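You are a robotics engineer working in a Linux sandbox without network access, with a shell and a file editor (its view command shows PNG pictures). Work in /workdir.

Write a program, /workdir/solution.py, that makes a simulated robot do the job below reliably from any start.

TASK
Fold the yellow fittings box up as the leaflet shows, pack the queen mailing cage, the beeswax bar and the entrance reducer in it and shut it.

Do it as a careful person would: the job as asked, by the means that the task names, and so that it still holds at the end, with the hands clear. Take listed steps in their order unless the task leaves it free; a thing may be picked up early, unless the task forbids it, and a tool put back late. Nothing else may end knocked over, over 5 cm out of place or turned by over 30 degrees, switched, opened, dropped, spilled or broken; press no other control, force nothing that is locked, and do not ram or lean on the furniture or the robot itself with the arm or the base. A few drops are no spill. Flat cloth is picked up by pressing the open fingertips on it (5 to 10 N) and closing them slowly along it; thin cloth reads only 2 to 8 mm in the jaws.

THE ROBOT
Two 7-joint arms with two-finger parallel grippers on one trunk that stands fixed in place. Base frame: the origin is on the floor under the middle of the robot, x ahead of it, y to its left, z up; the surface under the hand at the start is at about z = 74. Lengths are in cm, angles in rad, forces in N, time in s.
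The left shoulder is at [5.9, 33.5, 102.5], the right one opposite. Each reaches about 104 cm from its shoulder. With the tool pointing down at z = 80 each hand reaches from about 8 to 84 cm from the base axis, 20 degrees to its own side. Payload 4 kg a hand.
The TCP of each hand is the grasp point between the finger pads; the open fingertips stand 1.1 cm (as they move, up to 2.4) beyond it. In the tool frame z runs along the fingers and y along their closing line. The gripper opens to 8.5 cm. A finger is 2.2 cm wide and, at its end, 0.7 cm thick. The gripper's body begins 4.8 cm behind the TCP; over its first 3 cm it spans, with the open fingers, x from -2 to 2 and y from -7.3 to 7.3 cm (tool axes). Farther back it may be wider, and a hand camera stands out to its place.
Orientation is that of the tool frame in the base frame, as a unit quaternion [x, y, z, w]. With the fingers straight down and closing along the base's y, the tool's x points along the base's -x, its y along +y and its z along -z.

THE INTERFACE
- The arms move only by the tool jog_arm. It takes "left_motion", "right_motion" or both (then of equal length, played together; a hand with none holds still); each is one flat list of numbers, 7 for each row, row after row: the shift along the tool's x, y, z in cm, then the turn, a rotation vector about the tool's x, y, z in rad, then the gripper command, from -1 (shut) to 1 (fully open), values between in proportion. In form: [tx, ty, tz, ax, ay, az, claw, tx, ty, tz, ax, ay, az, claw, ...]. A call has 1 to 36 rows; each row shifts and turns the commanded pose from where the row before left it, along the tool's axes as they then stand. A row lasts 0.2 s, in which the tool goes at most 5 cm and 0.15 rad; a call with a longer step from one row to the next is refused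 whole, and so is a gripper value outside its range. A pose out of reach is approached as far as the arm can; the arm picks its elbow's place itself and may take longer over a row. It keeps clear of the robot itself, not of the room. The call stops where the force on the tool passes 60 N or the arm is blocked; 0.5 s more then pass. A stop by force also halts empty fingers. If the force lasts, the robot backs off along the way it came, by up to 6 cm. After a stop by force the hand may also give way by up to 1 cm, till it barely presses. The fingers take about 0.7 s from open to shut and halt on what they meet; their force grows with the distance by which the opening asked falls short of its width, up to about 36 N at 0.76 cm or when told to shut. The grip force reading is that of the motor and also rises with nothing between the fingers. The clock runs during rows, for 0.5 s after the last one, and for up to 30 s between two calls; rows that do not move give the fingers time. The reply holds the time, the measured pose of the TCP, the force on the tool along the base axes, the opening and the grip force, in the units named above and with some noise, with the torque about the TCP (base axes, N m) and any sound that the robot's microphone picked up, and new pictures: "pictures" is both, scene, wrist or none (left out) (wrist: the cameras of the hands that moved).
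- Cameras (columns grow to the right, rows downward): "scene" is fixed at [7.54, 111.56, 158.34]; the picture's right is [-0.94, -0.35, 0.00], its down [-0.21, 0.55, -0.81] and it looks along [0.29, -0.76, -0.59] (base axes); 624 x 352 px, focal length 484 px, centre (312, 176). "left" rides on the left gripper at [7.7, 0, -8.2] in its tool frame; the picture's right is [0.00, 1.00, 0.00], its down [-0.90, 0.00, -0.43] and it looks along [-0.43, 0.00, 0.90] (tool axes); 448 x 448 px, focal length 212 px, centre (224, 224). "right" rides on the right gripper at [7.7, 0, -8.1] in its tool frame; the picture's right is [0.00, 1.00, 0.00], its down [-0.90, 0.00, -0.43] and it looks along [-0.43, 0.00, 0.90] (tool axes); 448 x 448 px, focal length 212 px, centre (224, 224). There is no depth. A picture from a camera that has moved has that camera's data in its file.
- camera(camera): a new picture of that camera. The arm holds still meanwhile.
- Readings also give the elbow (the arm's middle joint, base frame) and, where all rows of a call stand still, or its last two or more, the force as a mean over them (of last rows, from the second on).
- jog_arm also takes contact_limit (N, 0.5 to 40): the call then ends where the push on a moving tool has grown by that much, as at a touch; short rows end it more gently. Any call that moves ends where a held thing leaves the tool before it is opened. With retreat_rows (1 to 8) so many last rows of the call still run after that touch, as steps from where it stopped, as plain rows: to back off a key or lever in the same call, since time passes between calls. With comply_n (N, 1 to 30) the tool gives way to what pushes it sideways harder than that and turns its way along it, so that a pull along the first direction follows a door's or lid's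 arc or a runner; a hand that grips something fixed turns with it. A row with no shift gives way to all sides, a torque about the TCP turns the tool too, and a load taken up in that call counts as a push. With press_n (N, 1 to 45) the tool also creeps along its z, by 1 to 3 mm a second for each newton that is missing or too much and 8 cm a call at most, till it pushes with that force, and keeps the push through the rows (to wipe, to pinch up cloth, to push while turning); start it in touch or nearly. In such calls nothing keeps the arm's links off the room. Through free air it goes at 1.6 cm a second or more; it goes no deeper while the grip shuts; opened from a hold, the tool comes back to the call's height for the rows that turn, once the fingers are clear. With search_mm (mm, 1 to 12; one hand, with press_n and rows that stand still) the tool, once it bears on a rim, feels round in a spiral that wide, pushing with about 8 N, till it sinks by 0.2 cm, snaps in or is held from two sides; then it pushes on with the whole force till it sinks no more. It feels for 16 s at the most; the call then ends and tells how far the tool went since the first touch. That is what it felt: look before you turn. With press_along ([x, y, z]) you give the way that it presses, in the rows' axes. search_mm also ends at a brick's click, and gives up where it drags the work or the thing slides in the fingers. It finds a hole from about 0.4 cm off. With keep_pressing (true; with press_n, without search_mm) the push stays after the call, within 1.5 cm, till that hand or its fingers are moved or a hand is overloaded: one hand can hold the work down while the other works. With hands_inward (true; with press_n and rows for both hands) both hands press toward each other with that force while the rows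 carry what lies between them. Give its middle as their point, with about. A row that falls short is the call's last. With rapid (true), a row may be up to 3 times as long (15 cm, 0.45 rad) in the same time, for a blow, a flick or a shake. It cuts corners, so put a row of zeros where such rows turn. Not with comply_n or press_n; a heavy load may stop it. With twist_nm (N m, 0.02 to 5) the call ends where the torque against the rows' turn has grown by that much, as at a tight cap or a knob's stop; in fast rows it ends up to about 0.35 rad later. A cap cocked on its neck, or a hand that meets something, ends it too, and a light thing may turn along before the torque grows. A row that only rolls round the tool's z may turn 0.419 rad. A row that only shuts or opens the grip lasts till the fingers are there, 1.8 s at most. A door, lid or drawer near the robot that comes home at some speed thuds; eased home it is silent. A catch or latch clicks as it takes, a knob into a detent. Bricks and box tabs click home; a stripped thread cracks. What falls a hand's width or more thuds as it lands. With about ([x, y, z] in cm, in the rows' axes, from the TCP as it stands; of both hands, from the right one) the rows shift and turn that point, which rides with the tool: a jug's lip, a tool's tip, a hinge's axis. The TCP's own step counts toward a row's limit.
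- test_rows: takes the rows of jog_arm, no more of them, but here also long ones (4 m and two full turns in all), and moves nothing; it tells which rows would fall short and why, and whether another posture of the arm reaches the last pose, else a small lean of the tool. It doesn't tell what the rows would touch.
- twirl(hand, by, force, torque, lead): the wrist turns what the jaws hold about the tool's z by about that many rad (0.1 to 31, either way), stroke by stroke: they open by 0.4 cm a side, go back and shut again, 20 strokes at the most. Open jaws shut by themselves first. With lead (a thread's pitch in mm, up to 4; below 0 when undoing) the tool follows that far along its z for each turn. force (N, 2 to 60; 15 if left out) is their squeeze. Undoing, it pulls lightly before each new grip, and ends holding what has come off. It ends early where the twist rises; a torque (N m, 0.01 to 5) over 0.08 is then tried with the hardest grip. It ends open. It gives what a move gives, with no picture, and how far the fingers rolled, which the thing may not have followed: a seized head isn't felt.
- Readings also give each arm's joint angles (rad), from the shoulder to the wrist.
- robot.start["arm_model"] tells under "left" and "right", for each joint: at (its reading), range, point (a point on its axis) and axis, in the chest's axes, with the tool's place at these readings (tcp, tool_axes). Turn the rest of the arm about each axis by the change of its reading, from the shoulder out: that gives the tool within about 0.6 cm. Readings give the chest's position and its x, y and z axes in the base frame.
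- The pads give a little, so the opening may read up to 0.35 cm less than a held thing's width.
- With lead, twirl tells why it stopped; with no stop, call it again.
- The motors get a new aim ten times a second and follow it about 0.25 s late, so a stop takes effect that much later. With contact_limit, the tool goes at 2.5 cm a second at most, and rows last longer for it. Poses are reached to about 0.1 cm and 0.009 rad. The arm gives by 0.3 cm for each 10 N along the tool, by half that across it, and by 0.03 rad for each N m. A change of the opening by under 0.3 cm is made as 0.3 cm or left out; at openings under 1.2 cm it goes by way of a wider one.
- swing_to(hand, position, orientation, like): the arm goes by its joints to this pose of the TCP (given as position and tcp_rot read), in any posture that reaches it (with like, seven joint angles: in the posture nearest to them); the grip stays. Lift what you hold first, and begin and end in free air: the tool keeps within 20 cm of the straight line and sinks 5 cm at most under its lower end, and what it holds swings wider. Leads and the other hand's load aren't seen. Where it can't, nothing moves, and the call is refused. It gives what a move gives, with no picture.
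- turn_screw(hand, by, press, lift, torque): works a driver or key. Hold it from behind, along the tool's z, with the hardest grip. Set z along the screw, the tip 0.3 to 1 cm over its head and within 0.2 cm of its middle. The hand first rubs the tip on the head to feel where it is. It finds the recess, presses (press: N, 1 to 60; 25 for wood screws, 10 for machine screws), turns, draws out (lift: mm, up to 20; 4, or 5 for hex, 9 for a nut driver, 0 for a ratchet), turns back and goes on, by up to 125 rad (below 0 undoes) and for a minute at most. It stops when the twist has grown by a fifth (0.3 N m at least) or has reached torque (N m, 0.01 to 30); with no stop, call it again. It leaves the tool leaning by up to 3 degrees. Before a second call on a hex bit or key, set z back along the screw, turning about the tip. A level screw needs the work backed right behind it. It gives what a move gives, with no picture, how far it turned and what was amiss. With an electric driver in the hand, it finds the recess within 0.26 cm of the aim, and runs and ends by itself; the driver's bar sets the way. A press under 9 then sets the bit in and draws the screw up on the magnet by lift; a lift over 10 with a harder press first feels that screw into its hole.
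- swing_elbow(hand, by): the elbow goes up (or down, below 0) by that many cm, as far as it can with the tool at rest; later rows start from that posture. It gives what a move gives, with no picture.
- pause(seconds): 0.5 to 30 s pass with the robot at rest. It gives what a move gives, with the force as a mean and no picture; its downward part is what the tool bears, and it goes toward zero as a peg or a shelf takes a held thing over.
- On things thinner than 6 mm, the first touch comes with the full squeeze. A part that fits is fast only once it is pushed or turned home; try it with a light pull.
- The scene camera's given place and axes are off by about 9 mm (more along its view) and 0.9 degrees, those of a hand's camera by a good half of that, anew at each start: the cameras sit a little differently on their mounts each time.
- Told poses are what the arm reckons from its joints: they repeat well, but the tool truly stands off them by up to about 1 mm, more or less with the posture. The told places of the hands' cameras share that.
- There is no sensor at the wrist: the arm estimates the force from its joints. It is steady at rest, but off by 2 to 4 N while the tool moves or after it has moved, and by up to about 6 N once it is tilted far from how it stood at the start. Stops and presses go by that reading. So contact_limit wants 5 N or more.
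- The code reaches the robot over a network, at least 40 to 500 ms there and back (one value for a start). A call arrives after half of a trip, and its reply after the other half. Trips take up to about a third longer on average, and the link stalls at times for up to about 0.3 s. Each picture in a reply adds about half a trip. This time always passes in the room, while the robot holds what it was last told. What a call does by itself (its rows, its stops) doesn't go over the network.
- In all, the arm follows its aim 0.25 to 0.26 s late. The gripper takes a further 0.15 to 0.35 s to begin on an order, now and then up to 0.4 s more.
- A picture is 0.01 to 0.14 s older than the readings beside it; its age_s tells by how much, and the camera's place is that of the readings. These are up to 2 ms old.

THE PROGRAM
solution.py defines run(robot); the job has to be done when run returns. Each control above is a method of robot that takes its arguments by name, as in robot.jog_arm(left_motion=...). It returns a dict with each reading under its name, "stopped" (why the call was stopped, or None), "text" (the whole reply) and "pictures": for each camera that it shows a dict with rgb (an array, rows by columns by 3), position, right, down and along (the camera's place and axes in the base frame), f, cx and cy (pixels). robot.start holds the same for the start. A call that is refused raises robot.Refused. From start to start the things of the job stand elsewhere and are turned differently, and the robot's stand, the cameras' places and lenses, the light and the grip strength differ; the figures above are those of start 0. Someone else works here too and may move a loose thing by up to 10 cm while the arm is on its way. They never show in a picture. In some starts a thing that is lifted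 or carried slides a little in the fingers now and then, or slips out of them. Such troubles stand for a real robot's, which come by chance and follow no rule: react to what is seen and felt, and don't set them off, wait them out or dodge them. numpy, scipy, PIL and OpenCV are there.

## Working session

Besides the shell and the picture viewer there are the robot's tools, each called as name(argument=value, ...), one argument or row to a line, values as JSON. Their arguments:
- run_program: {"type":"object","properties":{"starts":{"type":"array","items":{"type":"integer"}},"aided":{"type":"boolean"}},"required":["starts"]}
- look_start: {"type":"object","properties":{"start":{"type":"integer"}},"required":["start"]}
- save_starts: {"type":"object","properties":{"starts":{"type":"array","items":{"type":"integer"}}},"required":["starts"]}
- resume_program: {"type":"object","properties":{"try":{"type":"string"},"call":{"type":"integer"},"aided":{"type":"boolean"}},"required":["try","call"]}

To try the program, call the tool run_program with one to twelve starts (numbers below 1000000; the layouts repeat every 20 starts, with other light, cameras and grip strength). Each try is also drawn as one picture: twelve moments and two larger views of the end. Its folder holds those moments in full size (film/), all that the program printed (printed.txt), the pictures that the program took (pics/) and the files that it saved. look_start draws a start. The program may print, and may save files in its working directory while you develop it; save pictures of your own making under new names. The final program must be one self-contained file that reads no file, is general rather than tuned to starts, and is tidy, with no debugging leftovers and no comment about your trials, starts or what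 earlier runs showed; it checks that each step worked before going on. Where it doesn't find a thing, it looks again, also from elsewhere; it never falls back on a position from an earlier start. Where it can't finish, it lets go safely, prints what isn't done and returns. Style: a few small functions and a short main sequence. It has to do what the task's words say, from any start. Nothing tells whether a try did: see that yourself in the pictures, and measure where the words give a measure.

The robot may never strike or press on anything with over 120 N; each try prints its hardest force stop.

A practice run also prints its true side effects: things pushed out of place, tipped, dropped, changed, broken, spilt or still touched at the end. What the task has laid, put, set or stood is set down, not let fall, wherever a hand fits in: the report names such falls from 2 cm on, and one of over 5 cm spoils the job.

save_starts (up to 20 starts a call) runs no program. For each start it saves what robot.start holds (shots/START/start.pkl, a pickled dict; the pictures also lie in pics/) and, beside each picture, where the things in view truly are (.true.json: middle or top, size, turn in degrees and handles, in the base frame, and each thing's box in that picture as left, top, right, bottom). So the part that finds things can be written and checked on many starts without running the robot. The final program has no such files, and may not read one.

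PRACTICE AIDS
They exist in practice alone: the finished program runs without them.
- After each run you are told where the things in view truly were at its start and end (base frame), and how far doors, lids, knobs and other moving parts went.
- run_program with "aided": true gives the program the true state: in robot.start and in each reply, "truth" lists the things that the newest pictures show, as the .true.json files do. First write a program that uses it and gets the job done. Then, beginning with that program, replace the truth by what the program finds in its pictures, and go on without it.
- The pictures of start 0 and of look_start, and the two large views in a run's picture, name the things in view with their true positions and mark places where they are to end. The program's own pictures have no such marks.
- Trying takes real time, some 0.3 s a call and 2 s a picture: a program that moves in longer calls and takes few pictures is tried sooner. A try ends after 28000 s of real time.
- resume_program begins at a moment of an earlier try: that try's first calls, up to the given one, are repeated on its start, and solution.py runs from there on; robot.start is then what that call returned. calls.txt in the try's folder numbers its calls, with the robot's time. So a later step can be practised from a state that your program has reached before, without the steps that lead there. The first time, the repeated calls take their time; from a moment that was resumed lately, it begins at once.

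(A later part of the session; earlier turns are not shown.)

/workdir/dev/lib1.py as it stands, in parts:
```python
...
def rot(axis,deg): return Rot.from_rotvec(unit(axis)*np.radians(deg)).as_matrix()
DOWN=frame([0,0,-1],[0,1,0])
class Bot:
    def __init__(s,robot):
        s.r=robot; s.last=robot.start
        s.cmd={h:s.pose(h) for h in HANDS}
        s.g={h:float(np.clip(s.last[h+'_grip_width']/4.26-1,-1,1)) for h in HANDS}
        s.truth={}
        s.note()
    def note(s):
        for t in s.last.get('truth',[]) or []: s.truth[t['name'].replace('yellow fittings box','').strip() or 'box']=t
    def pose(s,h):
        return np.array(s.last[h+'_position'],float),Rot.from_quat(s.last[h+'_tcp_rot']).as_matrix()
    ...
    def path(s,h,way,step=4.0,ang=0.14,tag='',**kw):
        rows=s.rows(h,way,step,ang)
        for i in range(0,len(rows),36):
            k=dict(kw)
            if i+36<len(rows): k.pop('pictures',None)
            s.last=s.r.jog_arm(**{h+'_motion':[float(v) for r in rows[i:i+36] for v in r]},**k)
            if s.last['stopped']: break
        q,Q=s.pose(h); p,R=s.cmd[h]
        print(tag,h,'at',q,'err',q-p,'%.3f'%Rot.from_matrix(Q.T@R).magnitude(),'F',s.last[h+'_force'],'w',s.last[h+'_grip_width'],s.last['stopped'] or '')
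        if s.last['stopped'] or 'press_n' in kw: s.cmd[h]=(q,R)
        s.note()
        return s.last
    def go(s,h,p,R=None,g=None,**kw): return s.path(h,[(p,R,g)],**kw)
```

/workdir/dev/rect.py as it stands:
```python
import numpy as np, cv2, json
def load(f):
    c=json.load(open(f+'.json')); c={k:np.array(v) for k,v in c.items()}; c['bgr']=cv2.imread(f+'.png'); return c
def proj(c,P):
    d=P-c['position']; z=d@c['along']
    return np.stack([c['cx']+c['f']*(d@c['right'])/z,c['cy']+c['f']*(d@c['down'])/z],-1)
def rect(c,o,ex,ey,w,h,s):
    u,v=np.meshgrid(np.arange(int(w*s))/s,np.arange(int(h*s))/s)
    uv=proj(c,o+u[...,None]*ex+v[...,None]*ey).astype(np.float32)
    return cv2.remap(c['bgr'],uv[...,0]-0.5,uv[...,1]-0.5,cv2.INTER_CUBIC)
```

```bash
cd /workdir; cat runs/003*/printed.txt | cut -c1-220; ls runs/003*/pics
```

```text
 left at [ 41.91  17.   102.95] err [-0.09  0.   -0.05] 0.002 F [-1.2, 1.9, 0.2] w 8.51 
 right at [ 45.03 -25.93  85.02] err [0.03 0.07 0.02] 0.003 F [0.2, -0.7, 0.2] w 8.51 
 right at [ 44.96 -25.97  77.19] err [-0.04  0.03 -0.01] 0.003 F [0.8, 0.7, -0.8] w 8.51 
 right at [ 44.98 -25.97  77.23] err [-0.02  0.03  0.03] 0.003 F [0.6, 0.7, -1.1] w 8.51 
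touch right at [ 45.01 -25.99  75.06] err [0.01 0.01 1.06] 0.003 F [0.2, 0.0, 1.3] w 8.51 stopped in row 16 (right hand): the force on the tool changed by as much as was asked; the commanded pose now lies on the row's li
time_s: 8.5
left_position: [41.97, 17.01, 102.96]
left_tcp_rot: [0.0, 1.0, -0.001, 0.001]
left_force: [-1.3, 2.7, 0.3]
left_torque: [-0.25, -0.09, -0.05]
left_grip_width: 8.51
left_gripper_force: 0.1
left_joint angles: [-0.417, 0.496, -1.262, 1.63, 0.48, 1.372, 2.234]
left_elbow: [23.39, 41.8, 139.8]
right_position: [45.01, -25.99, 75.06]
right_tcp_rot: [0.001, 1.0, 0.001, 0.0]
right_force: [0.2, 0.0, 1.3]
right_torque: [0.09, -0.17, 0.05]
right_grip_width: 8.51
right_gripper_force: 0.3
right_joint angles: [-0.304, 0.843, -0.709, 2.012, 0.934, 0.648, 2.101]
right_elbow: [35.52, -42.99, 130.79]
right joints allow a turn about the tool's z of: [6.283, -1.222]
chest position: [0.0, -0.01, 102.49]
chest axes: [[1.0, 0.0, 0.0], [0.0, 1.0, 0.0], [0.0, 0.0, 1.0]]
stopped in row 16 (right hand): the force on the tool changed by as much as was asked; the commanded pose now lies on the row's line, as far along as the tool got
zero right at [ 45.02 -25.98  75.07] err [0.01 0.01 0.01] 0.003 F [0.0, 0.1, 1.3] w 8.51 
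zero right at [ 45.02 -25.98  75.07] err [0.01 0.01 0.01] 0.003 F [0.0, 0.2, 1.0] w 8.51 
deeper right at [ 45.03 -25.97  75.03] err [0.02 0.02 0.17] 0.006 F [-0.5, -0.1, 4.7] w 8.57 
zero right at [ 45.03 -25.96  75.02] err [0.02 0.03 0.16] 0.006 F [-0.4, -0.1, 4.8] w 8.57 
deeper right at [ 45.07 -25.86  74.98] err [0.06 0.13 0.32] 0.008 F [-1.7, 1.1, 7.8] w 8.57 
up right at [ 44.99 -26.03  77.24] err [-0.01 -0.03  0.04] 0.005 F [1.0, -1.1, 0.2] w 8.51 
 right at [ 44.98 -26.03  77.2 ] err [-0.02 -0.03  0.  ] 0.003 F [1.0, -1.0, 0.2] w 6.44 
 right at [ 44.98 -26.03  77.2 ] err [-0.02 -0.03  0.  ] 0.003 F [1.2, -1.2, -0.1] w 6.44 
touch right at [ 45.02 -25.99  75.75] err [0.02 0.01 1.75] 0.003 F [0.3, -1.6, 2.2] w 6.44 stopped in row 12 (right hand): the force on the tool changed by as much as was asked; the commanded pose now lies on the row's l
zero right at [ 45.03 -25.98  75.76] err [0.01 0.01 0.01] 0.003 F [0.1, -1.4, 1.9] w 6.44 
zero right at [ 45.03 -25.98  75.75] err [0.01 0.01 0.  ] 0.003 F [0.3, -1.2, 1.8] w 6.44 
deeper right at [ 45.03 -25.96  75.72] err [0.01 0.03 0.17] 0.004 F [-0.6, -1.7, 5.0] w 6.48 
zero right at [ 45.03 -25.96  75.72] err [0.01 0.03 0.17] 0.006 F [-0.6, -1.8, 5.3] w 6.48 
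deeper right at [ 45.05 -25.9   75.66] err [0.03 0.09 0.31] 0.008 F [-1.7, -0.5, 8.3] w 6.55 
up right at [ 45.03 -26.    77.2 ] err [0.03 0.   0.  ] 0.003 F [0.7, -0.9, -0.8] w 6.44 
 right at [ 45.04 -25.99  77.19] err [ 0.04  0.01 -0.01] 0.003 F [0.9, -0.8, -0.5] w 4.2 
 right at [ 45.04 -25.99  77.19] err [ 0.04  0.01 -0.01] 0.003 F [0.9, -0.7, -0.5] w 4.2 
touch right at [ 45.03 -25.99  76.22] err [0.03 0.01 2.22] 0.003 F [1.9, -1.0, 2.1] w 4.24 stopped in row 8 (right hand): the force on the tool changed by as much as was asked; the commanded pose now lies on the row's li
zero right at [ 45.05 -25.99  76.23] err [0.02 0.   0.01] 0.003 F [1.9, -0.6, 1.5] w 4.24 
zero right at [ 45.05 -25.99  76.23] err [0.02 0.   0.01] 0.003 F [2.1, -0.8, 1.5] w 4.24 
deeper right at [ 45.06 -26.    76.21] err [ 0.03 -0.01  0.19] 0.005 F [1.0, -1.3, 5.9] w 4.24 
zero right at [ 45.06 -26.    76.21] err [ 0.03 -0.01  0.19] 0.005 F [1.2, -1.2, 6.1] w 4.24 
deeper right at [ 45.06 -25.95  76.15] err [0.03 0.04 0.33] 0.006 F [0.2, -0.8, 9.5] w 4.31 
up right at [ 44.95 -26.    77.16] err [-0.05  0.   -0.04] 0.003 F [0.2, -1.3, 0.5] w 4.24 
 right at [ 44.97 -26.01  77.18] err [-0.03 -0.01 -0.02] 0.003 F [0.2, -1.6, 0.5] w 2.13 
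 right at [ 44.97 -26.01  77.18] err [-0.03 -0.01 -0.02] 0.003 F [0.1, -1.4, 0.6] w 2.13 
touch right at [ 44.99 -26.02  76.39] err [-0.01 -0.02  2.39] 0.003 F [-0.7, 0.0, 2.5] w 2.13 stopped in row 7 (right hand): the force on the tool changed by as much as was asked; the commanded pose now lies on the row's
zero right at [ 44.99 -26.02  76.39] err [0. 0. 0.] 0.003 F [-0.8, 0.1, 2.3] w 2.13 
zero right at [ 44.99 -26.02  76.39] err [0. 0. 0.] 0.003 F [-0.9, 0.2, 2.4] w 2.13 
deeper right at [ 44.99 -26.02  76.39] err [0.  0.  0.2] 0.003 F [-1.8, -0.1, 6.4] w 2.13 
zero right at [ 44.99 -26.02  76.39] err [0.  0.  0.2] 0.003 F [-1.6, -0.2, 6.6] w 2.13 
deeper right at [ 44.99 -25.98  76.37] err [0.   0.04 0.38] 0.004 F [-2.7, 0.0, 11.0] w 2.17 
up right at [ 44.94 -25.99  77.2 ] err [-0.06  0.01  0.  ] 0.003 F [-0.3, -0.9, 0.0] w 2.13 
 right at [ 44.96 -25.98  77.2 ] err [-0.04  0.02  0.  ] 0.003 F [-0.4, -1.2, 0.0] w 0.0 
 right at [ 44.96 -25.99  77.2 ] err [-0.04  0.01  0.  ] 0.003 F [-0.5, -1.1, -0.1] w 0.0 
touch right at [ 45.   -25.98  76.38] err [0.   0.02 2.38] 0.003 F [0.2, -0.1, 0.9] w 0.0 stopped in row 7 (right hand): the force on the tool changed by as much as was asked; the commanded pose now lies on the row's lin
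zero right at [ 45.   -25.98  76.38] err [0. 0. 0.] 0.003 F [-0.1, 0.0, 0.6] w 0.0 
zero right at [ 45.   -25.98  76.38] err [0. 0. 0.] 0.003 F [0.1, -0.1, 0.5] w 0.0 
deeper right at [ 45.   -25.98  76.37] err [0.   0.   0.19] 0.003 F [-0.9, -0.4, 4.8] w 0.0 
zero right at [ 45.   -25.98  76.37] err [0.   0.   0.19] 0.003 F [-0.9, -0.5, 4.9] w 0.0 
deeper right at [ 45.   -25.98  76.37] err [0.   0.   0.39] 0.003 F [-1.8, -0.7, 9.7] w 0.0 
up right at [ 44.95 -25.99  77.24] err [-0.05  0.01  0.04] 0.003 F [0.9, -1.5, -1.1] w 0.0 
 right at [ 44.94 -26.02  90.  ] err [-0.06 -0.02  0.  ] 0.007 F [0.5, -1.7, 0.0] w 0.0 
 right at [ 54.96 -20.07  95.01] err [-0.04 -0.07  0.01] 0.008 F [-0.2, -0.4, 0.1] w 0.0 
 right at [ 45.01 -25.94  90.01] err [0.01 0.06 0.01] 0.006 F [2.1, 0.0, -0.5] w 0.0 
 right at [ 55.06 -20.03  94.95] err [ 0.06 -0.03 -0.05] 0.002 F [0.8, -1.3, -1.6] w 0.0 
 right at [ 45.06 -25.98  90.  ] err [0.06 0.02 0.  ] 0.003 F [1.6, -0.6, -0.7] w 0.0 
 right at [ 55.02 -20.02  94.95] err [ 0.02 -0.02 -0.05] 0.004 F [1.9, -1.4, -0.2] w 0.0 
 right at [ 44.99 -25.95  90.01] err [-0.01  0.05  0.01] 0.003 F [0.9, -0.9, 1.0] w 0.0 
 right at [ 55.01 -20.    95.  ] err [0.01 0.   0.  ] 0.005 F [0.0, 0.3, 0.2] w 0.0 
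 right at [ 44.97 -26.07  89.94] err [-0.03 -0.07 -0.06] 0.002 F [0.4, -1.1, 0.6] w 0.0 
 left at [41.98  4.98 92.  ] err [-0.02 -0.02  0.  ] 0.000 F [-0.6, 3.3, -0.4] w 8.51 
 left at [41.92 17.04 91.99] err [-0.08  0.04 -0.01] 0.007 F [-3.0, 0.3, -1.1] w 8.51 
 left at [42.01 32.02 91.92] err [ 0.01  0.02 -0.08] 0.007 F [-0.2, 0.9, -0.7] w 8.51 
 left at [51.96 31.99 91.9 ] err [-0.04 -0.01 -0.1 ] 0.002 F [-1.2, 0.4, 0.2] w 8.51 
 left at [52.   17.03 91.99] err [ 0.    0.03 -0.01] 0.003 F [-1.4, 3.3, -1.4] w 8.51 
 left at [51.97  4.98 91.98] err [-0.03 -0.02 -0.02] 0.003 F [-2.6, 3.3, -0.3] w 8.51 
{'name': 'yellow fittings box', 'centre': [47.4, 15.6, 74.1], 'size': [17.3, 15.3, 0.3], 'yaw': -6.0, 'tilt': 0, 'foot_top_z': [74.0, 74.3]}
000_left.json
000_left.png
000_right.json
000_right.png
000_scene.json
000_scene.png
001_left.json
001_left.png
068_left.json
068_left.png
069_left.json
069_left.png
070_left.json
070_left.png
071_left.json
071_left.png
073_left.json
073_left.png
074_left.json
074_left.png
```

```bash
cd /workdir; python3 - <<'E'
import sys; sys.path.insert(0,'dev')
from rect import *
yaw=np.radians(-5.7); U=np.array([np.cos(yaw),np.sin(yaw),0]); V=np.array([-np.sin(yaw),np.cos(yaw),0]); c0=np.array([47.4,15.6,74.25])
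s=36
c=load('runs/003_start4/pics/001_left')
ims=[]
for f in ('074','073','071'):
    c=load(f'runs/003_start4/pics/{f}_left')
    ims.append(rect(c,c0-19*V-15*U,V,U,51,30,s))
im=ims[1].copy(); im[:,:int(14*s)]=ims[0][:,:int(14*s)]; im[:,int(29*s):]=ims[2][:,int(29*s):]
for v in range(-19,32):
    cv2.line(im,((v+19)*s,0),((v+19)*s,12),(255,255,255),1)
    if v%2==0: cv2.putText(im,str(v),((v+19)*s-8,28),0,0.45,(255,255,255),1)
for u in range(-15,15):
    cv2.line(im,(0,(u+15)*s),(12,(u+15)*s),(255,255,255),1)
    if u%2==0: cv2.putText(im,str(u),(14,(u+15)*s+4),0,0.45,(255,255,255),1)
cv2.imwrite('pics/blank.png',im)
E
```

```text
(no output)
```

View /workdir/pics/blank.png

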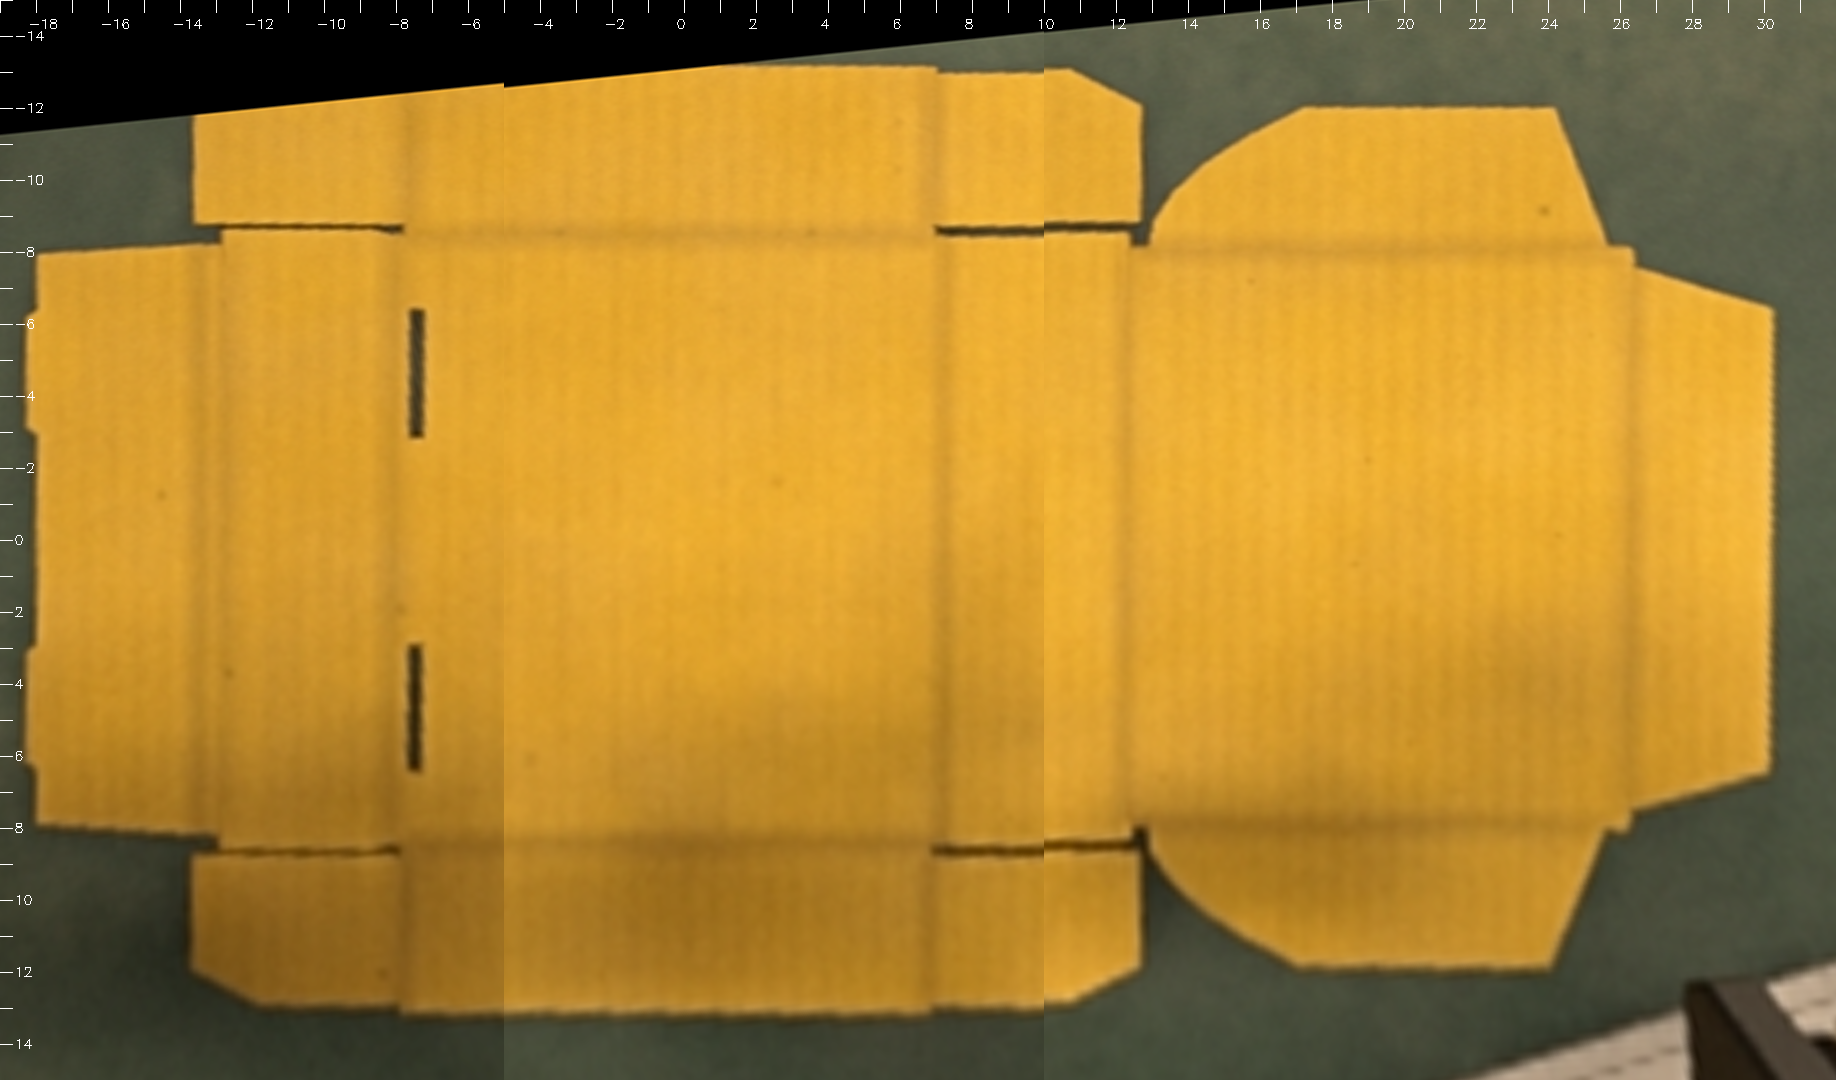

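```bash
cd /workdir; python3 - <<'E'
s=open('dev/lib1.py').read()
s=s.replace("        print(tag,h,'at',q,'err',q-p,'%.3f'%Rot.from_matrix(Q.T@R).magnitude(),'F',s.last[h+'_force'],'w',s.last[h+'_grip_width'],s.last['stopped'] or '')\n",
"        s.n+=1\n        if tag or s.last['stopped']: log(s.n,tag,h[0],'at',s.loc(q),'err',s.B.T@(q-p),'%.3f'%Rot.from_matrix(Q.T@R).magnitude(),'F',s.B.T@s.last[h+'_force'],'w',s.last[h+'_grip_width'],(s.last['stopped'] or '')[:90],s.last.get('sound',''))\n")
s=s.replace("        s.note()\n    def note","        s.note(); s.n=0; s.O=np.array([0,0,74.]); s.B=np.eye(3)\n    def loc(s,p): return s.B.T@(p-s.O)\n    def note")
s+='''    def sync(s):
        t=s.truth['box']; a=s.truth['back wall']
        d=np.array(a['pivot'])-np.array(t['centre'])
        yaw=np.degrees(np.arctan2(a['axis'][1],a['axis'][0]))
        yaw=np.clip(yaw,t['yaw']-0.5,t['yaw']+0.5)
        s.B=rot([0,0,1],yaw); s.O=np.array([*t['centre'][:2],74.])
    def tip(s,p,R,w,off=(0,0,0)):
        """box-frame tip point -> waypoint"""
        Rw=s.B@R
        return (s.O+s.B@np.array(p,float)-Rw@(np.array(off,float)+[0,0,ext(w)]),Rw,w/4.26-1)
    def state(s,tag=''):
        ab=lambda n:''.join(x[0] for x in n.split()) if n not in('lid','lid flap') else n[-4:]
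        new=[t['name'].replace('yellow fittings box','').strip() or 'box' for t in s.last.get('truth',[]) or []]
        t=s.truth['box']
        log('   ',tag,'box',s.loc(np.array(t['centre'])),t['yaw'],t['tilt'],' '.join('%s=%.0f'%(ab(n),s.truth[n]['now']) for n in sorted(new) if 'now' in s.truth[n] and abs(s.truth[n]['now'])>0.5))
def ext(w): return float(np.interp(w,[0,1,2.13,4.24,6.44,7.5,8.52],[2.38,2.4,2.39,2.23,1.76,1.45,1.07]))
def log(*a):
    with open('log.txt','a') as f: print(*a,file=f)
def yawR(d): return rot([0,0,1],d)@DOWN
'''
open('dev/lib1.py','w').write(s)
E
cat dev/lib1.py > solution.py; cat >> solution.py <<'E'
def run(robot):
    b=Bot(robot); b.sync()
    L,R='left','right'
    b.path(L,[b.tip([0,0,22],yawR(90),6),b.tip([2,0,18],yawR(180),6)])
    H=rot([0,1,0],15)@yawR(180)
    b.path(L,[b.tip([5,0,1.5],H,6)],tag='above')
    b.path(L,[b.tip([5,0,0],H,6,(-1.1,0,0))],step=.2,contact_limit=5,tag='touch')
    p,Q=b.cmd[L]; b.go(L,p-[0,0,0.6],tag='press')
    w=6
    b.path(R,[b.tip([-17,-15,12],DOWN,w),b.tip([-14.5,0,6],DOWN,w,(-1.1,0,0)),b.tip([-14.5,0,0.6],DOWN,w,(-1.1,0,0))],tag='above')
    b.path(R,[b.tip([-14.5,0,-1],DOWN,w,(-1.1,0,0))],step=.15,contact_limit=5,tag='table')
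    b.path(R,[b.tip([-14.5,0,0.05],DOWN,w,(-1.1,0,0))],tag='up',pictures='both')
    b.path(R,[b.tip([-12.5,0,0.05],DOWN,w,(-1.1,0,0))],step=.1,contact_limit=5,tag='edge',pictures='wrist'); b.state()
    r0=-(b.loc(b.pose(R)[0])[0]+1.1)-8.65
    log('r0',r0)
    def arc(a,r): 
        a=np.radians(a); return b.tip([-8.65-r*np.cos(a),0,0.05+r*np.sin(a)],DOWN,w,(-1.1,0,0))
    b.path(R,[arc(0,r0-0.3)],tag='push',pictures='wrist'); b.state()
    for a in (5,10,20,30,45,60):
        b.path(R,[arc(a,r0-0.3-a/60*0.6)],step=.3,tag='arc%d'%a,pictures='both'); b.state()
    a0=60
    for a in (60,90,110,130,150):
        b.path(R,[arc(x,3.8) for x in range(a0,a+1,10)],tag='arc%d'%a,pictures='both'); b.state('held')
        a0=max(20,a-70)
        b.path(R,[arc(x,3.8) for x in range(a,a0-1,-10)],tag='back',pictures='wrist'); b.state('free')
    b.last=robot.pause(seconds=20); b.path(R,[arc(a0,3.8)],tag='wait',pictures='both'); b.state('later')
E
```

```text
(no output)
```

run_program(
  starts=[4],
  aided=true,
)

```text
start 4: the program ran to its end; ended at 74 s after 27 calls; force stops 0; side effects: kit box is still touched; picture: runs/004_start4/film.png
truly, at the start (base frame, cm): yellow fittings box middle [47.4, 15.6, 74.1], turned -6.0 degrees; queen mailing cage middle [33.2, -6.2, 75.0], turned -26.0 degrees; yellow fittings box inside top [47.5, 15.8, 74.3], turned -6.0 degrees; beeswax bar middle [46.7, -16.1, 74.9], turned -89.0 degrees; entrance reducer middle [60.6, -15.0, 74.9], turned -58.0 degrees; yellow fittings box back wall middle [48.4, 25.6, 74.1], turned to -0.0 degrees (shut 90.0, open 0.0); yellow fittings box right back ear middle [59.4, 24.5, 74.1], turned to 0.0 degrees (shut 90.0, open 0.0); yellow fittings box lid middle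 [49.4, 35.1, 74.1], turned to 0.0 degrees (shut 90.0, open 0.0); yellow fittings box right lid wing middle [59.4, 34.5, 74.1], turned to 0.0 degrees (shut 90.0, open 0.0); fittings box leaflet middle [75.2, 34.6, 87.3], turned -77.0 degrees; yellow fittings box right side middle [58.5, 14.5, 74.1], turned to 0.0 degrees (shut 90.0, open 0.0); yellow fittings box left back ear middle [37.4, 26.7, 74.1], turned to 0.0 degrees (shut 90.0, open 0.0); yellow fittings box left lid wing middle [39.4, 36.4, 74.1], turned to 0.0 degrees (shut 90.0, open 0.0); yellow fittings box lid flap middle [50.3, 44.2, 74.1], turned to 0.0 degrees (shut 90.0, open 0.0); yellow fittings box inner wall middle [45.9, 0.2, 74.1], turned to 0.0 degrees (shut 90.0, open 0.0); yellow fittings box left side middle [36.4, 16.7, 74.1], turned to 0.0 degrees (shut 90.0, open 0.0)
truly, at the end (base frame, cm): yellow fittings box middle [48.1, 15.5, 74.1], turned -6.0 degrees; yellow fittings box inside top [48.1, 15.7, 74.3], turned -6.0 degrees; beeswax bar middle [46.7, -16.1, 74.9], turned -89.0 degrees; entrance reducer middle [60.6, -15.0, 74.9], turned -58.0 degrees; yellow fittings box left side middle [37.1, 16.6, 74.1], turned to -0.0 degrees (shut 90.0, open 0.0); yellow fittings box right side middle [59.1, 14.5, 74.2], turned to 0.0 degrees (shut 90.0, open 0.0); yellow fittings box left back ear middle [38.1, 26.6, 74.2], turned to 0.0 degrees (shut 90.0, open 0.0); yellow fittings box left front ear middle [36.1, 6.4, 74.2], turned to 0.0 degrees (shut 90.0, open 0.0); yellow fittings box back wall middle [49.1, 25.6, 74.1], turned to 0.0 degrees (shut 90.0, open 0.0); yellow fittings box right back ear middle [60.1, 24.4, 74.2], turned to 0.0 degrees (shut 90.0, open 0.0); yellow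 fittings box front wall middle [47.1, 5.5, 74.1], turned to 0.0 degrees (shut 90.0, open 0.0); yellow fittings box right front ear middle [58.1, 4.3, 74.2], turned to -0.0 degrees (shut 90.0, open 0.0); yellow fittings box wall top middle [46.8, 2.8, 74.2], turned to -0.0 degrees (shut 90.0, open 0.0); yellow fittings box inner wall middle [46.6, 0.1, 74.2], turned to -0.0 degrees (shut 90.0, open 0.0); yellow fittings box lid middle [50.0, 35.1, 74.1], turned to -0.0 degrees (shut 90.0, open 0.0); yellow fittings box right lid wing middle [60.0, 34.4, 74.2], turned to 0.0 degrees (shut 90.0, open 0.0)
truly, parts that move: yellow fittings box back wall turns from 90 (shut) to 0 (open) degrees: -0 at the start, -0 to -0 on the way, 0 at the end; yellow fittings box right back ear turns from 90 (shut) to 0 (open) degrees: 0 at the start, 0 to 0 on the way, 0 at the end; yellow fittings box lid turns from 90 (shut) to 0 (open) degrees: 0 at the start, 0 to 0 on the way, -0 at the end; yellow fittings box right lid wing turns from 90 (shut) to 0 (open) degrees: 0 at the start, 0 to 0 on the way, 0 at the end; yellow fittings box right side turns from 90 (shut) to 0 (open) degrees: 0 at the start, 0 to 0 on the way, 0 at the end; yellow fittings box left back ear turns from 90 (shut) to 0 (open) degrees: 0 at the start, 0 to 0 on the way, 0 at the end; yellow fittings box left lid wing turns from 90 (shut) to 0 (open) degrees: 0 at the start, 0 to 0 on the way, 0 at the end; yellow fittings box lid flap turns from 90 (shut) to 0 (open) degrees: 0 at the start, 0 to 0 on the way, 0 at the end
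```

```bash
cd /workdir; cat $(ls -d runs/* | tail -1)/log.txt | cut -c1-220
```

```text
2 above l at [5.46 0.05 3.37] err [-0.02  0.05  0.08] 0.004 F [-2.16  0.49 -1.5 ] w 6.04  
3 touch l at [6.08 0.04 2.43] err [-0.47  0.04  0.92] 0.003 F [-2.82  1.02 -0.1 ] w 6.04 stopped in row 8 (left hand): the force on the tool changed by as much as was asked; the c 
4 press l at [6.07 0.   2.35] err [-0.01 -0.04  0.52] 0.003 F [-5.98  2.52  9.8 ] w 6.16  
5 above r at [-15.65   0.     2.48] err [-0.05  0.    0.03] 0.002 F [ 1.12 -1.19 -0.8 ] w 6.04  
6 table r at [-15.66   0.02   1.9 ] err [-0.06  0.02  1.05] 0.002 F [ 1.04 -2.41 -0.1 ] w 6.04 stopped in row 7 (right hand): the force on the tool changed by as much as was asked; the  
7 up r at [-15.56  -0.05   1.88] err [ 0.04 -0.05 -0.02] 0.002 F [ 0.94 -2.32 -0.6 ] w 6.04  
8 edge r at [-14.11   0.05   1.91] err [-0.51  0.05  0.01] 0.002 F [ 0.11 -1.09  0.2 ] w 6.04 stopped in row 17 (right hand): the force on the tool changed by as much as was asked; the 
     box [0.5  0.05 0.2 ] -6.0 0 
r0 4.364602543128694
9 push r at [-13.87  -0.04   1.9 ] err [-0.06 -0.04 -0.  ] 0.000 F [-0.32 -0.84  1.5 ] w 6.04  
     box [ 0.71 -0.03  0.1 ] -6.0 0 
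10 arc5 r at [-13.85  -0.08   2.23] err [-0.1  -0.08 -0.02] 0.002 F [ 0.88 -0.72  0.6 ] w 6.04  
     box [ 0.71 -0.03  0.2 ] -6.0 0 
11 arc10 r at [-13.7   -0.06   2.52] err [-0.05 -0.06 -0.07] 0.002 F [ 0.91 -0.01  0.1 ] w 6.04  
     box [ 0.71 -0.03  0.2 ] -6.0 0 
12 arc20 r at [-13.39  -0.08   3.1 ] err [-0.01 -0.08 -0.13] 0.002 F [-0.08 -0.21  0.1 ] w 6.04  
     box [ 0.71 -0.03  0.1 ] -6.0 0 
13 arc30 r at [-13.08  -0.01   3.78] err [-0.07 -0.01 -0.01] 0.003 F [ 1.97 -0.61  1.2 ] w 6.04  
     box [ 0.71 -0.03  0.1 ] -6.0 0 
14 arc45 r at [-12.34  -0.03   4.46] err [-0.03 -0.03  0.  ] 0.002 F [ 0.76 -0.53 -0.4 ] w 6.04  
     box [ 0.71 -0.03  0.1 ] -6.0 0 
15 arc60 r at [-11.48  -0.01   4.92] err [ 0.01 -0.01  0.02] 0.003 F [ 0.53 -0.25 -0.7 ] w 6.04  
     box [ 0.71 -0.03  0.1 ] -6.0 0 
16 arc60 r at [-11.7   -0.09   5.2 ] err [-0.05 -0.09  0.01] 0.000 F [ 0.89 -0.82 -1.1 ] w 6.04  
    held box [ 0.71 -0.03  0.1 ] -6.0 0 
17 back r at [-13.3   -0.07   3.11] err [ 0.02 -0.07 -0.09] 0.002 F [ 2.38 -1.67  1.3 ] w 6.0  
    free box [ 0.71 -0.03  0.1 ] -6.0 0 
18 arc90 r at [-9.8  -0.03  5.65] err [-0.05 -0.03 -0.05] 0.002 F [-0.92  0.11 -1.6 ] w 6.04  
    held box [ 0.71 -0.03  0.1 ] -6.0 0 
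19 back r at [-13.41  -0.07   3.12] err [-0.09 -0.07 -0.08] 0.002 F [ 1.24 -1.38  1.8 ] w 6.0  
    free box [ 0.71 -0.03  0.1 ] -6.0 0 
20 arc110 r at [-8.43 -0.07  5.45] err [ 0.02 -0.07 -0.02] 0.002 F [ 0.14 -1.39 -0.9 ] w 6.04  
    held box [ 0.71 -0.03  0.1 ] -6.0 0 
21 back r at [-12.68  -0.01   4.28] err [-0.02 -0.01 -0.07] 0.000 F [ 0.58 -1.75  0.  ] w 6.0  
    free box [ 0.71 -0.03  0.1 ] -6.0 0 
22 arc130 r at [-7.35 -0.09  4.72] err [-0.04 -0.09 -0.09] 0.002 F [ 0.24 -2.39  0.9 ] w 6.0  
    held box [ 0.71 -0.03  0.1 ] -6.0 0 
23 back r at [-11.72  -0.11   5.12] err [-0.07 -0.11 -0.07] 0.002 F [ 0.89 -0.82  0.5 ] w 6.04  
    free box [ 0.71 -0.03  0.1 ] -6.0 0 
24 arc150 r at [-6.48 -0.06  3.72] err [-0.02 -0.06 -0.08] 0.000 F [ 1.   -2.01  0.9 ] w 6.0  
    held box [ 0.71 -0.03  0.1 ] -6.0 0 
25 back r at [-10.48  -0.02   5.62] err [-0.07 -0.02 -0.03] 0.002 F [-0.03 -0.71  0.  ] w 6.04  
    free box [ 0.71 -0.03  0.1 ] -6.0 0 
26 wait r at [-10.45  -0.03   5.6 ] err [-0.04 -0.03 -0.05] 0.000 F [ 0.18 -0.79  0.  ] w 6.04  
    later box [ 0.71 -0.03  0.1 ] -6.0 0 
```

```bash
cd /workdir; cat dev/lib1.py > solution.py; cat >> solution.py <<'E'
def run(robot):
    b=Bot(robot); b.sync()
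    L,R='left','right'
    b.path(L,[b.tip([0,0,22],yawR(90),3),b.tip([2,0,18],yawR(180),3)])
    H=yawR(180)
    b.path(L,[b.tip([5,0,1.5],H,3)],tag='above')
    b.path(L,[b.tip([5,0,0],H,3)],step=.2,contact_limit=5,tag='touch')
    p,Q=b.cmd[L]; b.go(L,p-[0,0,1.0],tag='press')
    w=3
    b.path(R,[b.tip([-17,-15,12],DOWN,w),b.tip([-14.5,0,6],DOWN,w,(-1.1,0,0)),b.tip([-14.5,0,0.6],DOWN,w,(-1.1,0,0))],tag='above')
    b.path(R,[b.tip([-14.5,0,-1],DOWN,w,(-1.1,0,0))],step=.15,contact_limit=5,tag='table')
    b.path(R,[b.tip([-14.5,0,0.07],DOWN,w,(-1.1,0,0))],tag='up',pictures='both'); b.state()
    for u in np.arange(-13.8,-12.75,0.15):
        b.path(R,[b.tip([u,0,0.07],DOWN,w,(-1.1,0,0))],tag='u%.2f'%u,pictures='wrist'); b.state(str(b.B.T@b.last['left_force']))
    r0=-u-8.65
    def arc(a,r): 
        a=np.radians(a); return b.tip([-8.65-r*np.cos(a),0,0.07+r*np.sin(a)],DOWN,w,(-1.1,0,0))
    for a in (5,10,20,30,45,60):
        b.path(R,[arc(a,r0-a/60*0.4)],step=.3,tag='arc%d'%a,pictures='wrist'); b.state()
    if b.truth['left side']['now']<10: return
    a0=60
    for a in (60,90,110,130,150):
        b.path(R,[arc(x,3.8) for x in range(a0,a+1,10)],tag='arc%d'%a,pictures='both'); b.state('held')
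        a0=max(20,a-70)
        b.path(R,[arc(x,3.8) for x in range(a,a0-1,-10)],tag='back',pictures='wrist'); b.state('free')
    b.last=robot.pause(seconds=20); b.path(R,[arc(a0,3.8)],tag='wait',pictures='both'); b.state('later')
E
cat > dev/l <<'E'
#!/bin/bash
cat $(ls -dt /workdir/runs/* | head -1)/log.txt | cut -c1-${1:-170}
E
chmod +x dev/l
```

```text
(no output)
```

run_program(
  starts=[4],
  aided=true,
)

```text
start 4: the program ran to its end; ended at 31 s after 21 calls; force stops 0; side effects: kit box is still touched; picture: runs/005_start4/film.png
truly, at the start (base frame, cm): yellow fittings box middle [47.4, 15.6, 74.1], turned -6.0 degrees; queen mailing cage middle [33.2, -6.2, 75.0], turned -26.0 degrees; yellow fittings box inside top [47.5, 15.8, 74.3], turned -6.0 degrees; beeswax bar middle [46.7, -16.1, 74.9], turned -89.0 degrees; entrance reducer middle [60.6, -15.0, 74.9], turned -58.0 degrees; yellow fittings box back wall middle [48.4, 25.6, 74.1], turned to -0.0 degrees (shut 90.0, open 0.0); yellow fittings box right back ear middle [59.4, 24.5, 74.1], turned to 0.0 degrees (shut 90.0, open 0.0); yellow fittings box lid middle [49.4, 35.1, 74.1], turned to 0.0 degrees (shut 90.0, open 0.0); yellow fittings box right lid wing middle [59.4, 34.5, 74.1], turned to 0.0 degrees (shut 90.0, open 0.0); fittings box leaflet middle [75.2, 34.6, 87.3], turned -77.0 degrees; yellow fittings box right side middle [58.5, 14.5, 74.1], turned to 0.0 degrees (shut 90.0, open 0.0); yellow fittings box left back ear middle [37.4, 26.7, 74.1], turned to 0.0 degrees (shut 90.0, open 0.0); yellow fittings box left lid wing middle [39.4, 36.4, 74.1], turned to 0.0 degrees (shut 90.0, open 0.0); yellow fittings box lid flap middle [50.3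, 44.2, 74.1], turned to 0.0 degrees (shut 90.0, open 0.0); yellow fittings box inner wall middle [45.9, 0.2, 74.1], turned to 0.0 degrees (shut 90.0, open 0.0); yellow fittings box left side middle [36.4, 16.7, 74.1], turned to 0.0 degrees (shut 90.0, open 0.0)
truly, at the end (base frame, cm): yellow fittings box middle [48.1, 15.6, 74.1], turned -5.0 degrees; yellow fittings box inside top [48.1, 15.7, 74.3], turned -5.0 degrees; beeswax bar middle [46.7, -16.1, 74.9], turned -89.0 degrees; entrance reducer middle [60.6, -15.0, 74.9], turned -58.0 degrees; yellow fittings box left side middle [37.1, 16.6, 74.2], turned to 0.3 degrees (shut 90.0, open 0.0); yellow fittings box right side middle [59.1, 14.5, 74.2], turned to 0.0 degrees (shut 90.0, open 0.0); yellow fittings box front wall middle [47.2, 5.5, 74.2], turned to 0.0 degrees (shut 90.0, open 0.0); yellow fittings box back wall middle [49.1, 25.6, 74.1], turned to 0.0 degrees (shut 90.0, open 0.0); yellow fittings box left back ear middle [38.1, 26.6, 74.2], turned to 0.1 degrees (shut 90.0, open 0.0); yellow fittings box left front ear middle [36.2, 6.4, 74.2], turned to 0.0 degrees (shut 90.0, open 0.0); yellow fittings box right back ear middle [60.1, 24.5, 74.2], turned to 0.0 degrees (shut 90.0, open 0.0); yellow fittings box right front ear middle [58.2, 4.3, 74.2], turned to 0.0 degrees (shut 90.0, open 0.0); yellow fittings box wall top middle [46.9, 2.8, 74.2], turned to -0.0 degrees (shut 90.0, open 0.0); yellow fittings box inner wall middle [46.7, 0.1, 74.2], turned to -0.0 degrees (shut 90.0, open 0.0); yellow fittings box lid middle [49.9, 35.1, 74.1], turned to -0.0 degrees (shut 90.0, open 0.0); yellow fittings box left lid wing middle [40.0, 36.3, 74.2], turned to -0.0 degrees (shut 90.0, open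 0.0)
truly, parts that move: yellow fittings box back wall turns from 90 (shut) to 0 (open) degrees: -0 at the start, -0 to -0 on the way, 0 at the end; yellow fittings box right back ear turns from 90 (shut) to 0 (open) degrees: 0 at the start, 0 to 0 on the way, 0 at the end; yellow fittings box lid turns from 90 (shut) to 0 (open) degrees: 0 at the start, 0 to 0 on the way, -0 at the end; yellow fittings box right lid wing turns from 90 (shut) to 0 (open) degrees: 0 at the start, 0 to 0 on the way, 0 at the end; yellow fittings box right side turns from 90 (shut) to 0 (open) degrees: 0 at the start, 0 to 0 on the way, 0 at the end; yellow fittings box left back ear turns from 90 (shut) to 0 (open) degrees: 0 at the start, 0 to 0.1 on the way, 0.1 at the end; yellow fittings box left lid wing turns from 90 (shut) to 0 (open) degrees: 0 at the start, 0 to 0 on the way, -0 at the end; yellow fittings box lid flap turns from 90 (shut) to 0 (open) degrees: 0 at the start, 0 to 0 on the way, 0 at the end
```

```bash
cd /workdir; dev/l
```

```text
2 above l at [4.91 0.08 3.82] err [-0.09  0.08 -0.  ] 0.002 F [-2.67  0.54 -1.2 ] w 3.0  
3 touch l at [4.95 0.03 2.68] err [-0.05  0.03  0.36] 0.002 F [-2.24  1.28  1.6 ] w 3.0 stopped in row 8 (left hand): the force on the tool changed by as much as was aske
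4 press l at [ 4.95 -0.02  2.63] err [-0.   -0.05  0.95] 0.003 F [-7.92  2.83 19.2 ] w 3.15  
5 above r at [-15.66   0.04   2.97] err [-0.06  0.04  0.05] 0.006 F [-0.23 -0.73 -0.7 ] w 3.0  
6 table r at [-15.63   0.01   2.34] err [-0.03  0.01  1.02] 0.006 F [-0.05 -2.52  0.  ] w 3.0 stopped in row 6 (right hand): the force on the tool changed by as much as w
7 up r at [-15.54  -0.05   2.35] err [ 0.06 -0.05 -0.04] 0.006 F [-0.15 -2.53 -0.5 ] w 3.0  
     box [0.1  0.01 0.1 ] -6.0 0 
8 u-13.80 r at [-14.89  -0.03   2.36] err [ 0.01 -0.03 -0.03] 0.006 F [-0.31 -1.94 -0.6 ] w 3.0  
    [-2.04  1.3   0.4 ] box [0.1  0.01 0.1 ] -6.0 0 
9 u-13.65 r at [-14.74  -0.02   2.37] err [ 0.01 -0.02 -0.02] 0.006 F [-0.14 -1.62 -0.6 ] w 3.0  
    [-1.93  1.21  0.2 ] box [0.1  0.01 0.1 ] -6.0 0 
10 u-13.50 r at [-14.54  -0.01   2.38] err [ 0.06 -0.01 -0.01] 0.006 F [ 0.13 -1.29 -0.1 ] w 3.0  
    [-1.84  1.32  0.  ] box [0.1  0.01 0.1 ] -6.0 0 
11 u-13.35 r at [-14.44   0.02   2.41] err [0.01 0.02 0.02] 0.006 F [-0.84 -1.69  0.4 ] w 3.0  
    [-1.44  1.36  0.1 ] box [0.1  0.01 0.1 ] -6.0 0 
12 u-13.20 r at [-14.26  -0.03   2.41] err [ 0.04 -0.03  0.02] 0.006 F [-1.21 -1.93  0.3 ] w 3.0  
    [-0.71  1.03  0.  ] box [0.3  0.03 0.1 ] -5.0 0 
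13 u-13.05 r at [-14.13   0.     2.43] err [0.02 0.   0.04] 0.006 F [-1.17 -1.32 -0.3 ] w 3.0  
    [-0.82  1.12  0.3 ] box [0.4  0.04 0.1 ] -5.0 0 
14 u-12.90 r at [-13.98   0.05   2.45] err [0.02 0.05 0.06] 0.006 F [-0.72 -0.88  0.5 ] w 3.0  
    [-1.04  1.4   0.5 ] box [0.5  0.05 0.1 ] -5.0 0 
15 u-12.75 r at [-13.81   0.01   2.41] err [0.04 0.01 0.02] 0.006 F [-1.26 -0.43  1.2 ] w 3.0  
    [-1.24  1.38  0.5 ] box [0.7  0.07 0.1 ] -5.0 0 
16 arc5 r at [-13.74   0.     2.75] err [0.06 0.   0.  ] 0.004 F [ 1.19  0.12 -0.6 ] w 3.0  
     box [0.7  0.07 0.1 ] -5.0 0 
17 arc10 r at [-13.74  -0.03   3.08] err [-0.01 -0.03 -0.01] 0.006 F [ 1.18 -0.79 -1.1 ] w 3.0  
     box [0.7  0.07 0.1 ] -5.0 0 
18 arc20 r at [-13.44   0.     3.75] err [ 0.04  0.   -0.  ] 0.006 F [ 1.77  0.38 -0.7 ] w 3.0  
     box [0.7  0.07 0.1 ] -5.0 0 
19 arc30 r at [-13.11   0.01   4.32] err [ 0.02  0.01 -0.02] 0.006 F [ 0.72 -0.13 -0.8 ] w 3.0  
     box [0.7  0.07 0.1 ] -5.0 0 
20 arc45 r at [-12.38   0.05   5.06] err [ 0.06  0.05 -0.02] 0.006 F [ 0.52 -0.15 -0.4 ] w 3.0  
     box [0.7  0.07 0.1 ] -5.0 0 
21 arc60 r at [-11.59   0.01   5.55] err [ 0.01  0.01 -0.05] 0.004 F [-0.2  -1.02 -0.6 ] w 3.0  
     box [0.7  0.07 0.1 ] -5.0 0 
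```

```bash
cd /workdir; python3 - <<'E'
s=open('solution.py').read()
s=s.replace("p,Q=b.cmd[L]; b.go(L,p-[0,0,1.0],tag='press')","p,Q=b.cmd[L]; r=b.path(L,[(p,Q,None)]*8,press_n=20,keep_pressing=True,tag='press'); log(r['text'].split('chest axes')[1][60:])")
open('solution.py','w').write(s)
E
```

```text
(no output)
```

run_program(
  starts=[4],
  aided=true,
)

```text
start 4: the program ran to its end; ended at 78 s after 33 calls; force stops 0; side effects: kit box is still touched; kit box left side is still touched; picture: runs/006_start4/film.png
truly, at the start (base frame, cm): yellow fittings box middle [47.4, 15.6, 74.1], turned -6.0 degrees; queen mailing cage middle [33.2, -6.2, 75.0], turned -26.0 degrees; yellow fittings box inside top [47.5, 15.8, 74.3], turned -6.0 degrees; beeswax bar middle [46.7, -16.1, 74.9], turned -89.0 degrees; entrance reducer middle [60.6, -15.0, 74.9], turned -58.0 degrees; yellow fittings box back wall middle [48.4, 25.6, 74.1], turned to -0.0 degrees (shut 90.0, open 0.0); yellow fittings box right back ear middle [59.4, 24.5, 74.1], turned to 0.0 degrees (shut 90.0, open 0.0); yellow fittings box lid middle [49.4, 35.1, 74.1], turned to 0.0 degrees (shut 90.0, open 0.0); yellow fittings box right lid wing middle [59.4, 34.5, 74.1], turned to 0.0 degrees (shut 90.0, open 0.0); fittings box leaflet middle [75.2, 34.6, 87.3], turned -77.0 degrees; yellow fittings box right side middle [58.5, 14.5, 74.1], turned to 0.0 degrees (shut 90.0, open 0.0); yellow fittings box left back ear middle [37.4, 26.7, 74.1], turned to 0.0 degrees (shut 90.0, open 0.0); yellow fittings box left lid wing middle [39.4, 36.4, 74.1], turned to 0.0 degrees (shut 90.0, open 0.0); yellow fittings box lid flap middle [50.3, 44.2, 74.1], turned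 to 0.0 degrees (shut 90.0, open 0.0); yellow fittings box inner wall middle [45.9, 0.2, 74.1], turned to 0.0 degrees (shut 90.0, open 0.0); yellow fittings box left side middle [36.4, 16.7, 74.1], turned to 0.0 degrees (shut 90.0, open 0.0)
truly, at the end (base frame, cm): yellow fittings box middle [48.1, 15.5, 74.1], turned -6.0 degrees; queen mailing cage middle [33.2, -6.2, 75.0], turned -26.0 degrees; yellow fittings box inside top [48.1, 15.7, 74.3], turned -6.0 degrees; beeswax bar middle [46.7, -16.1, 74.9], turned -89.0 degrees; entrance reducer middle [60.6, -15.0, 74.9], turned -58.0 degrees; yellow fittings box left side middle [38.9, 16.5, 76.5], turned to 76.7 degrees (shut 90.0, open 0.0); yellow fittings box right side middle [59.1, 14.4, 74.2], turned to 0.1 degrees (shut 90.0, open 0.0); yellow fittings box left back ear middle [39.9, 26.5, 76.5], turned to -0.4 degrees (shut 90.0, open 0.0); yellow fittings box left front ear middle [37.8, 6.3, 76.5], turned to -0.4 degrees (shut 90.0, open 0.0); yellow fittings box back wall middle [49.1, 25.6, 74.1], turned to 0.1 degrees (shut 90.0, open 0.0); yellow fittings box front wall middle [47.0, 5.5, 74.1], turned to 0.0 degrees (shut 90.0, open 0.0); yellow fittings box right back ear middle [60.1, 24.4, 74.2], turned to 0.1 degrees (shut 90.0, open 0.0); yellow fittings box right front ear middle [58.0, 4.2, 74.2], turned to 0.0 degrees (shut 90.0, open 0.0); yellow fittings box wall top middle [46.7, 2.8, 74.2], turned to -0.0 degrees (shut 90.0, open 0.0); yellow fittings box inner wall middle [46.5, 0.1, 74.2], turned to -0.0 degrees (shut 90.0, open 0.0); yellow fittings box lid middle [50.1, 35.1, 74.2], turned to -0.1 degrees (shut 90.0, open 0.0)
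truly, parts that move: yellow fittings box back wall turns from 90 (shut) to 0 (open) degrees: -0 at the start, -0 to 0.1 on the way, 0.1 at the end; yellow fittings box right back ear turns from 90 (shut) to 0 (open) degrees: 0 at the start, 0 to 0.1 on the way, 0.1 at the end; yellow fittings box lid turns from 90 (shut) to 0 (open) degrees: 0 at the start, -0.1 to 0 on the way, -0.1 at the end; yellow fittings box right lid wing turns from 90 (shut) to 0 (open) degrees: 0 at the start, 0 to 0 on the way, 0 at the end; yellow fittings box right side turns from 90 (shut) to 0 (open) degrees: 0 at the start, 0 to 0.1 on the way, 0.1 at the end; yellow fittings box left back ear turns from 90 (shut) to 0 (open) degrees: 0 at the start, -7.1 to 0 on the way, -0.4 at the end; yellow fittings box left lid wing turns from 90 (shut) to 0 (open) degrees: 0 at the start, 0 to 0 on the way, -0 at the end; yellow fittings box lid flap turns from 90 (shut) to 0 (open) degrees: 0 at the start, 0 to 0 on the way, 0 at the end
```

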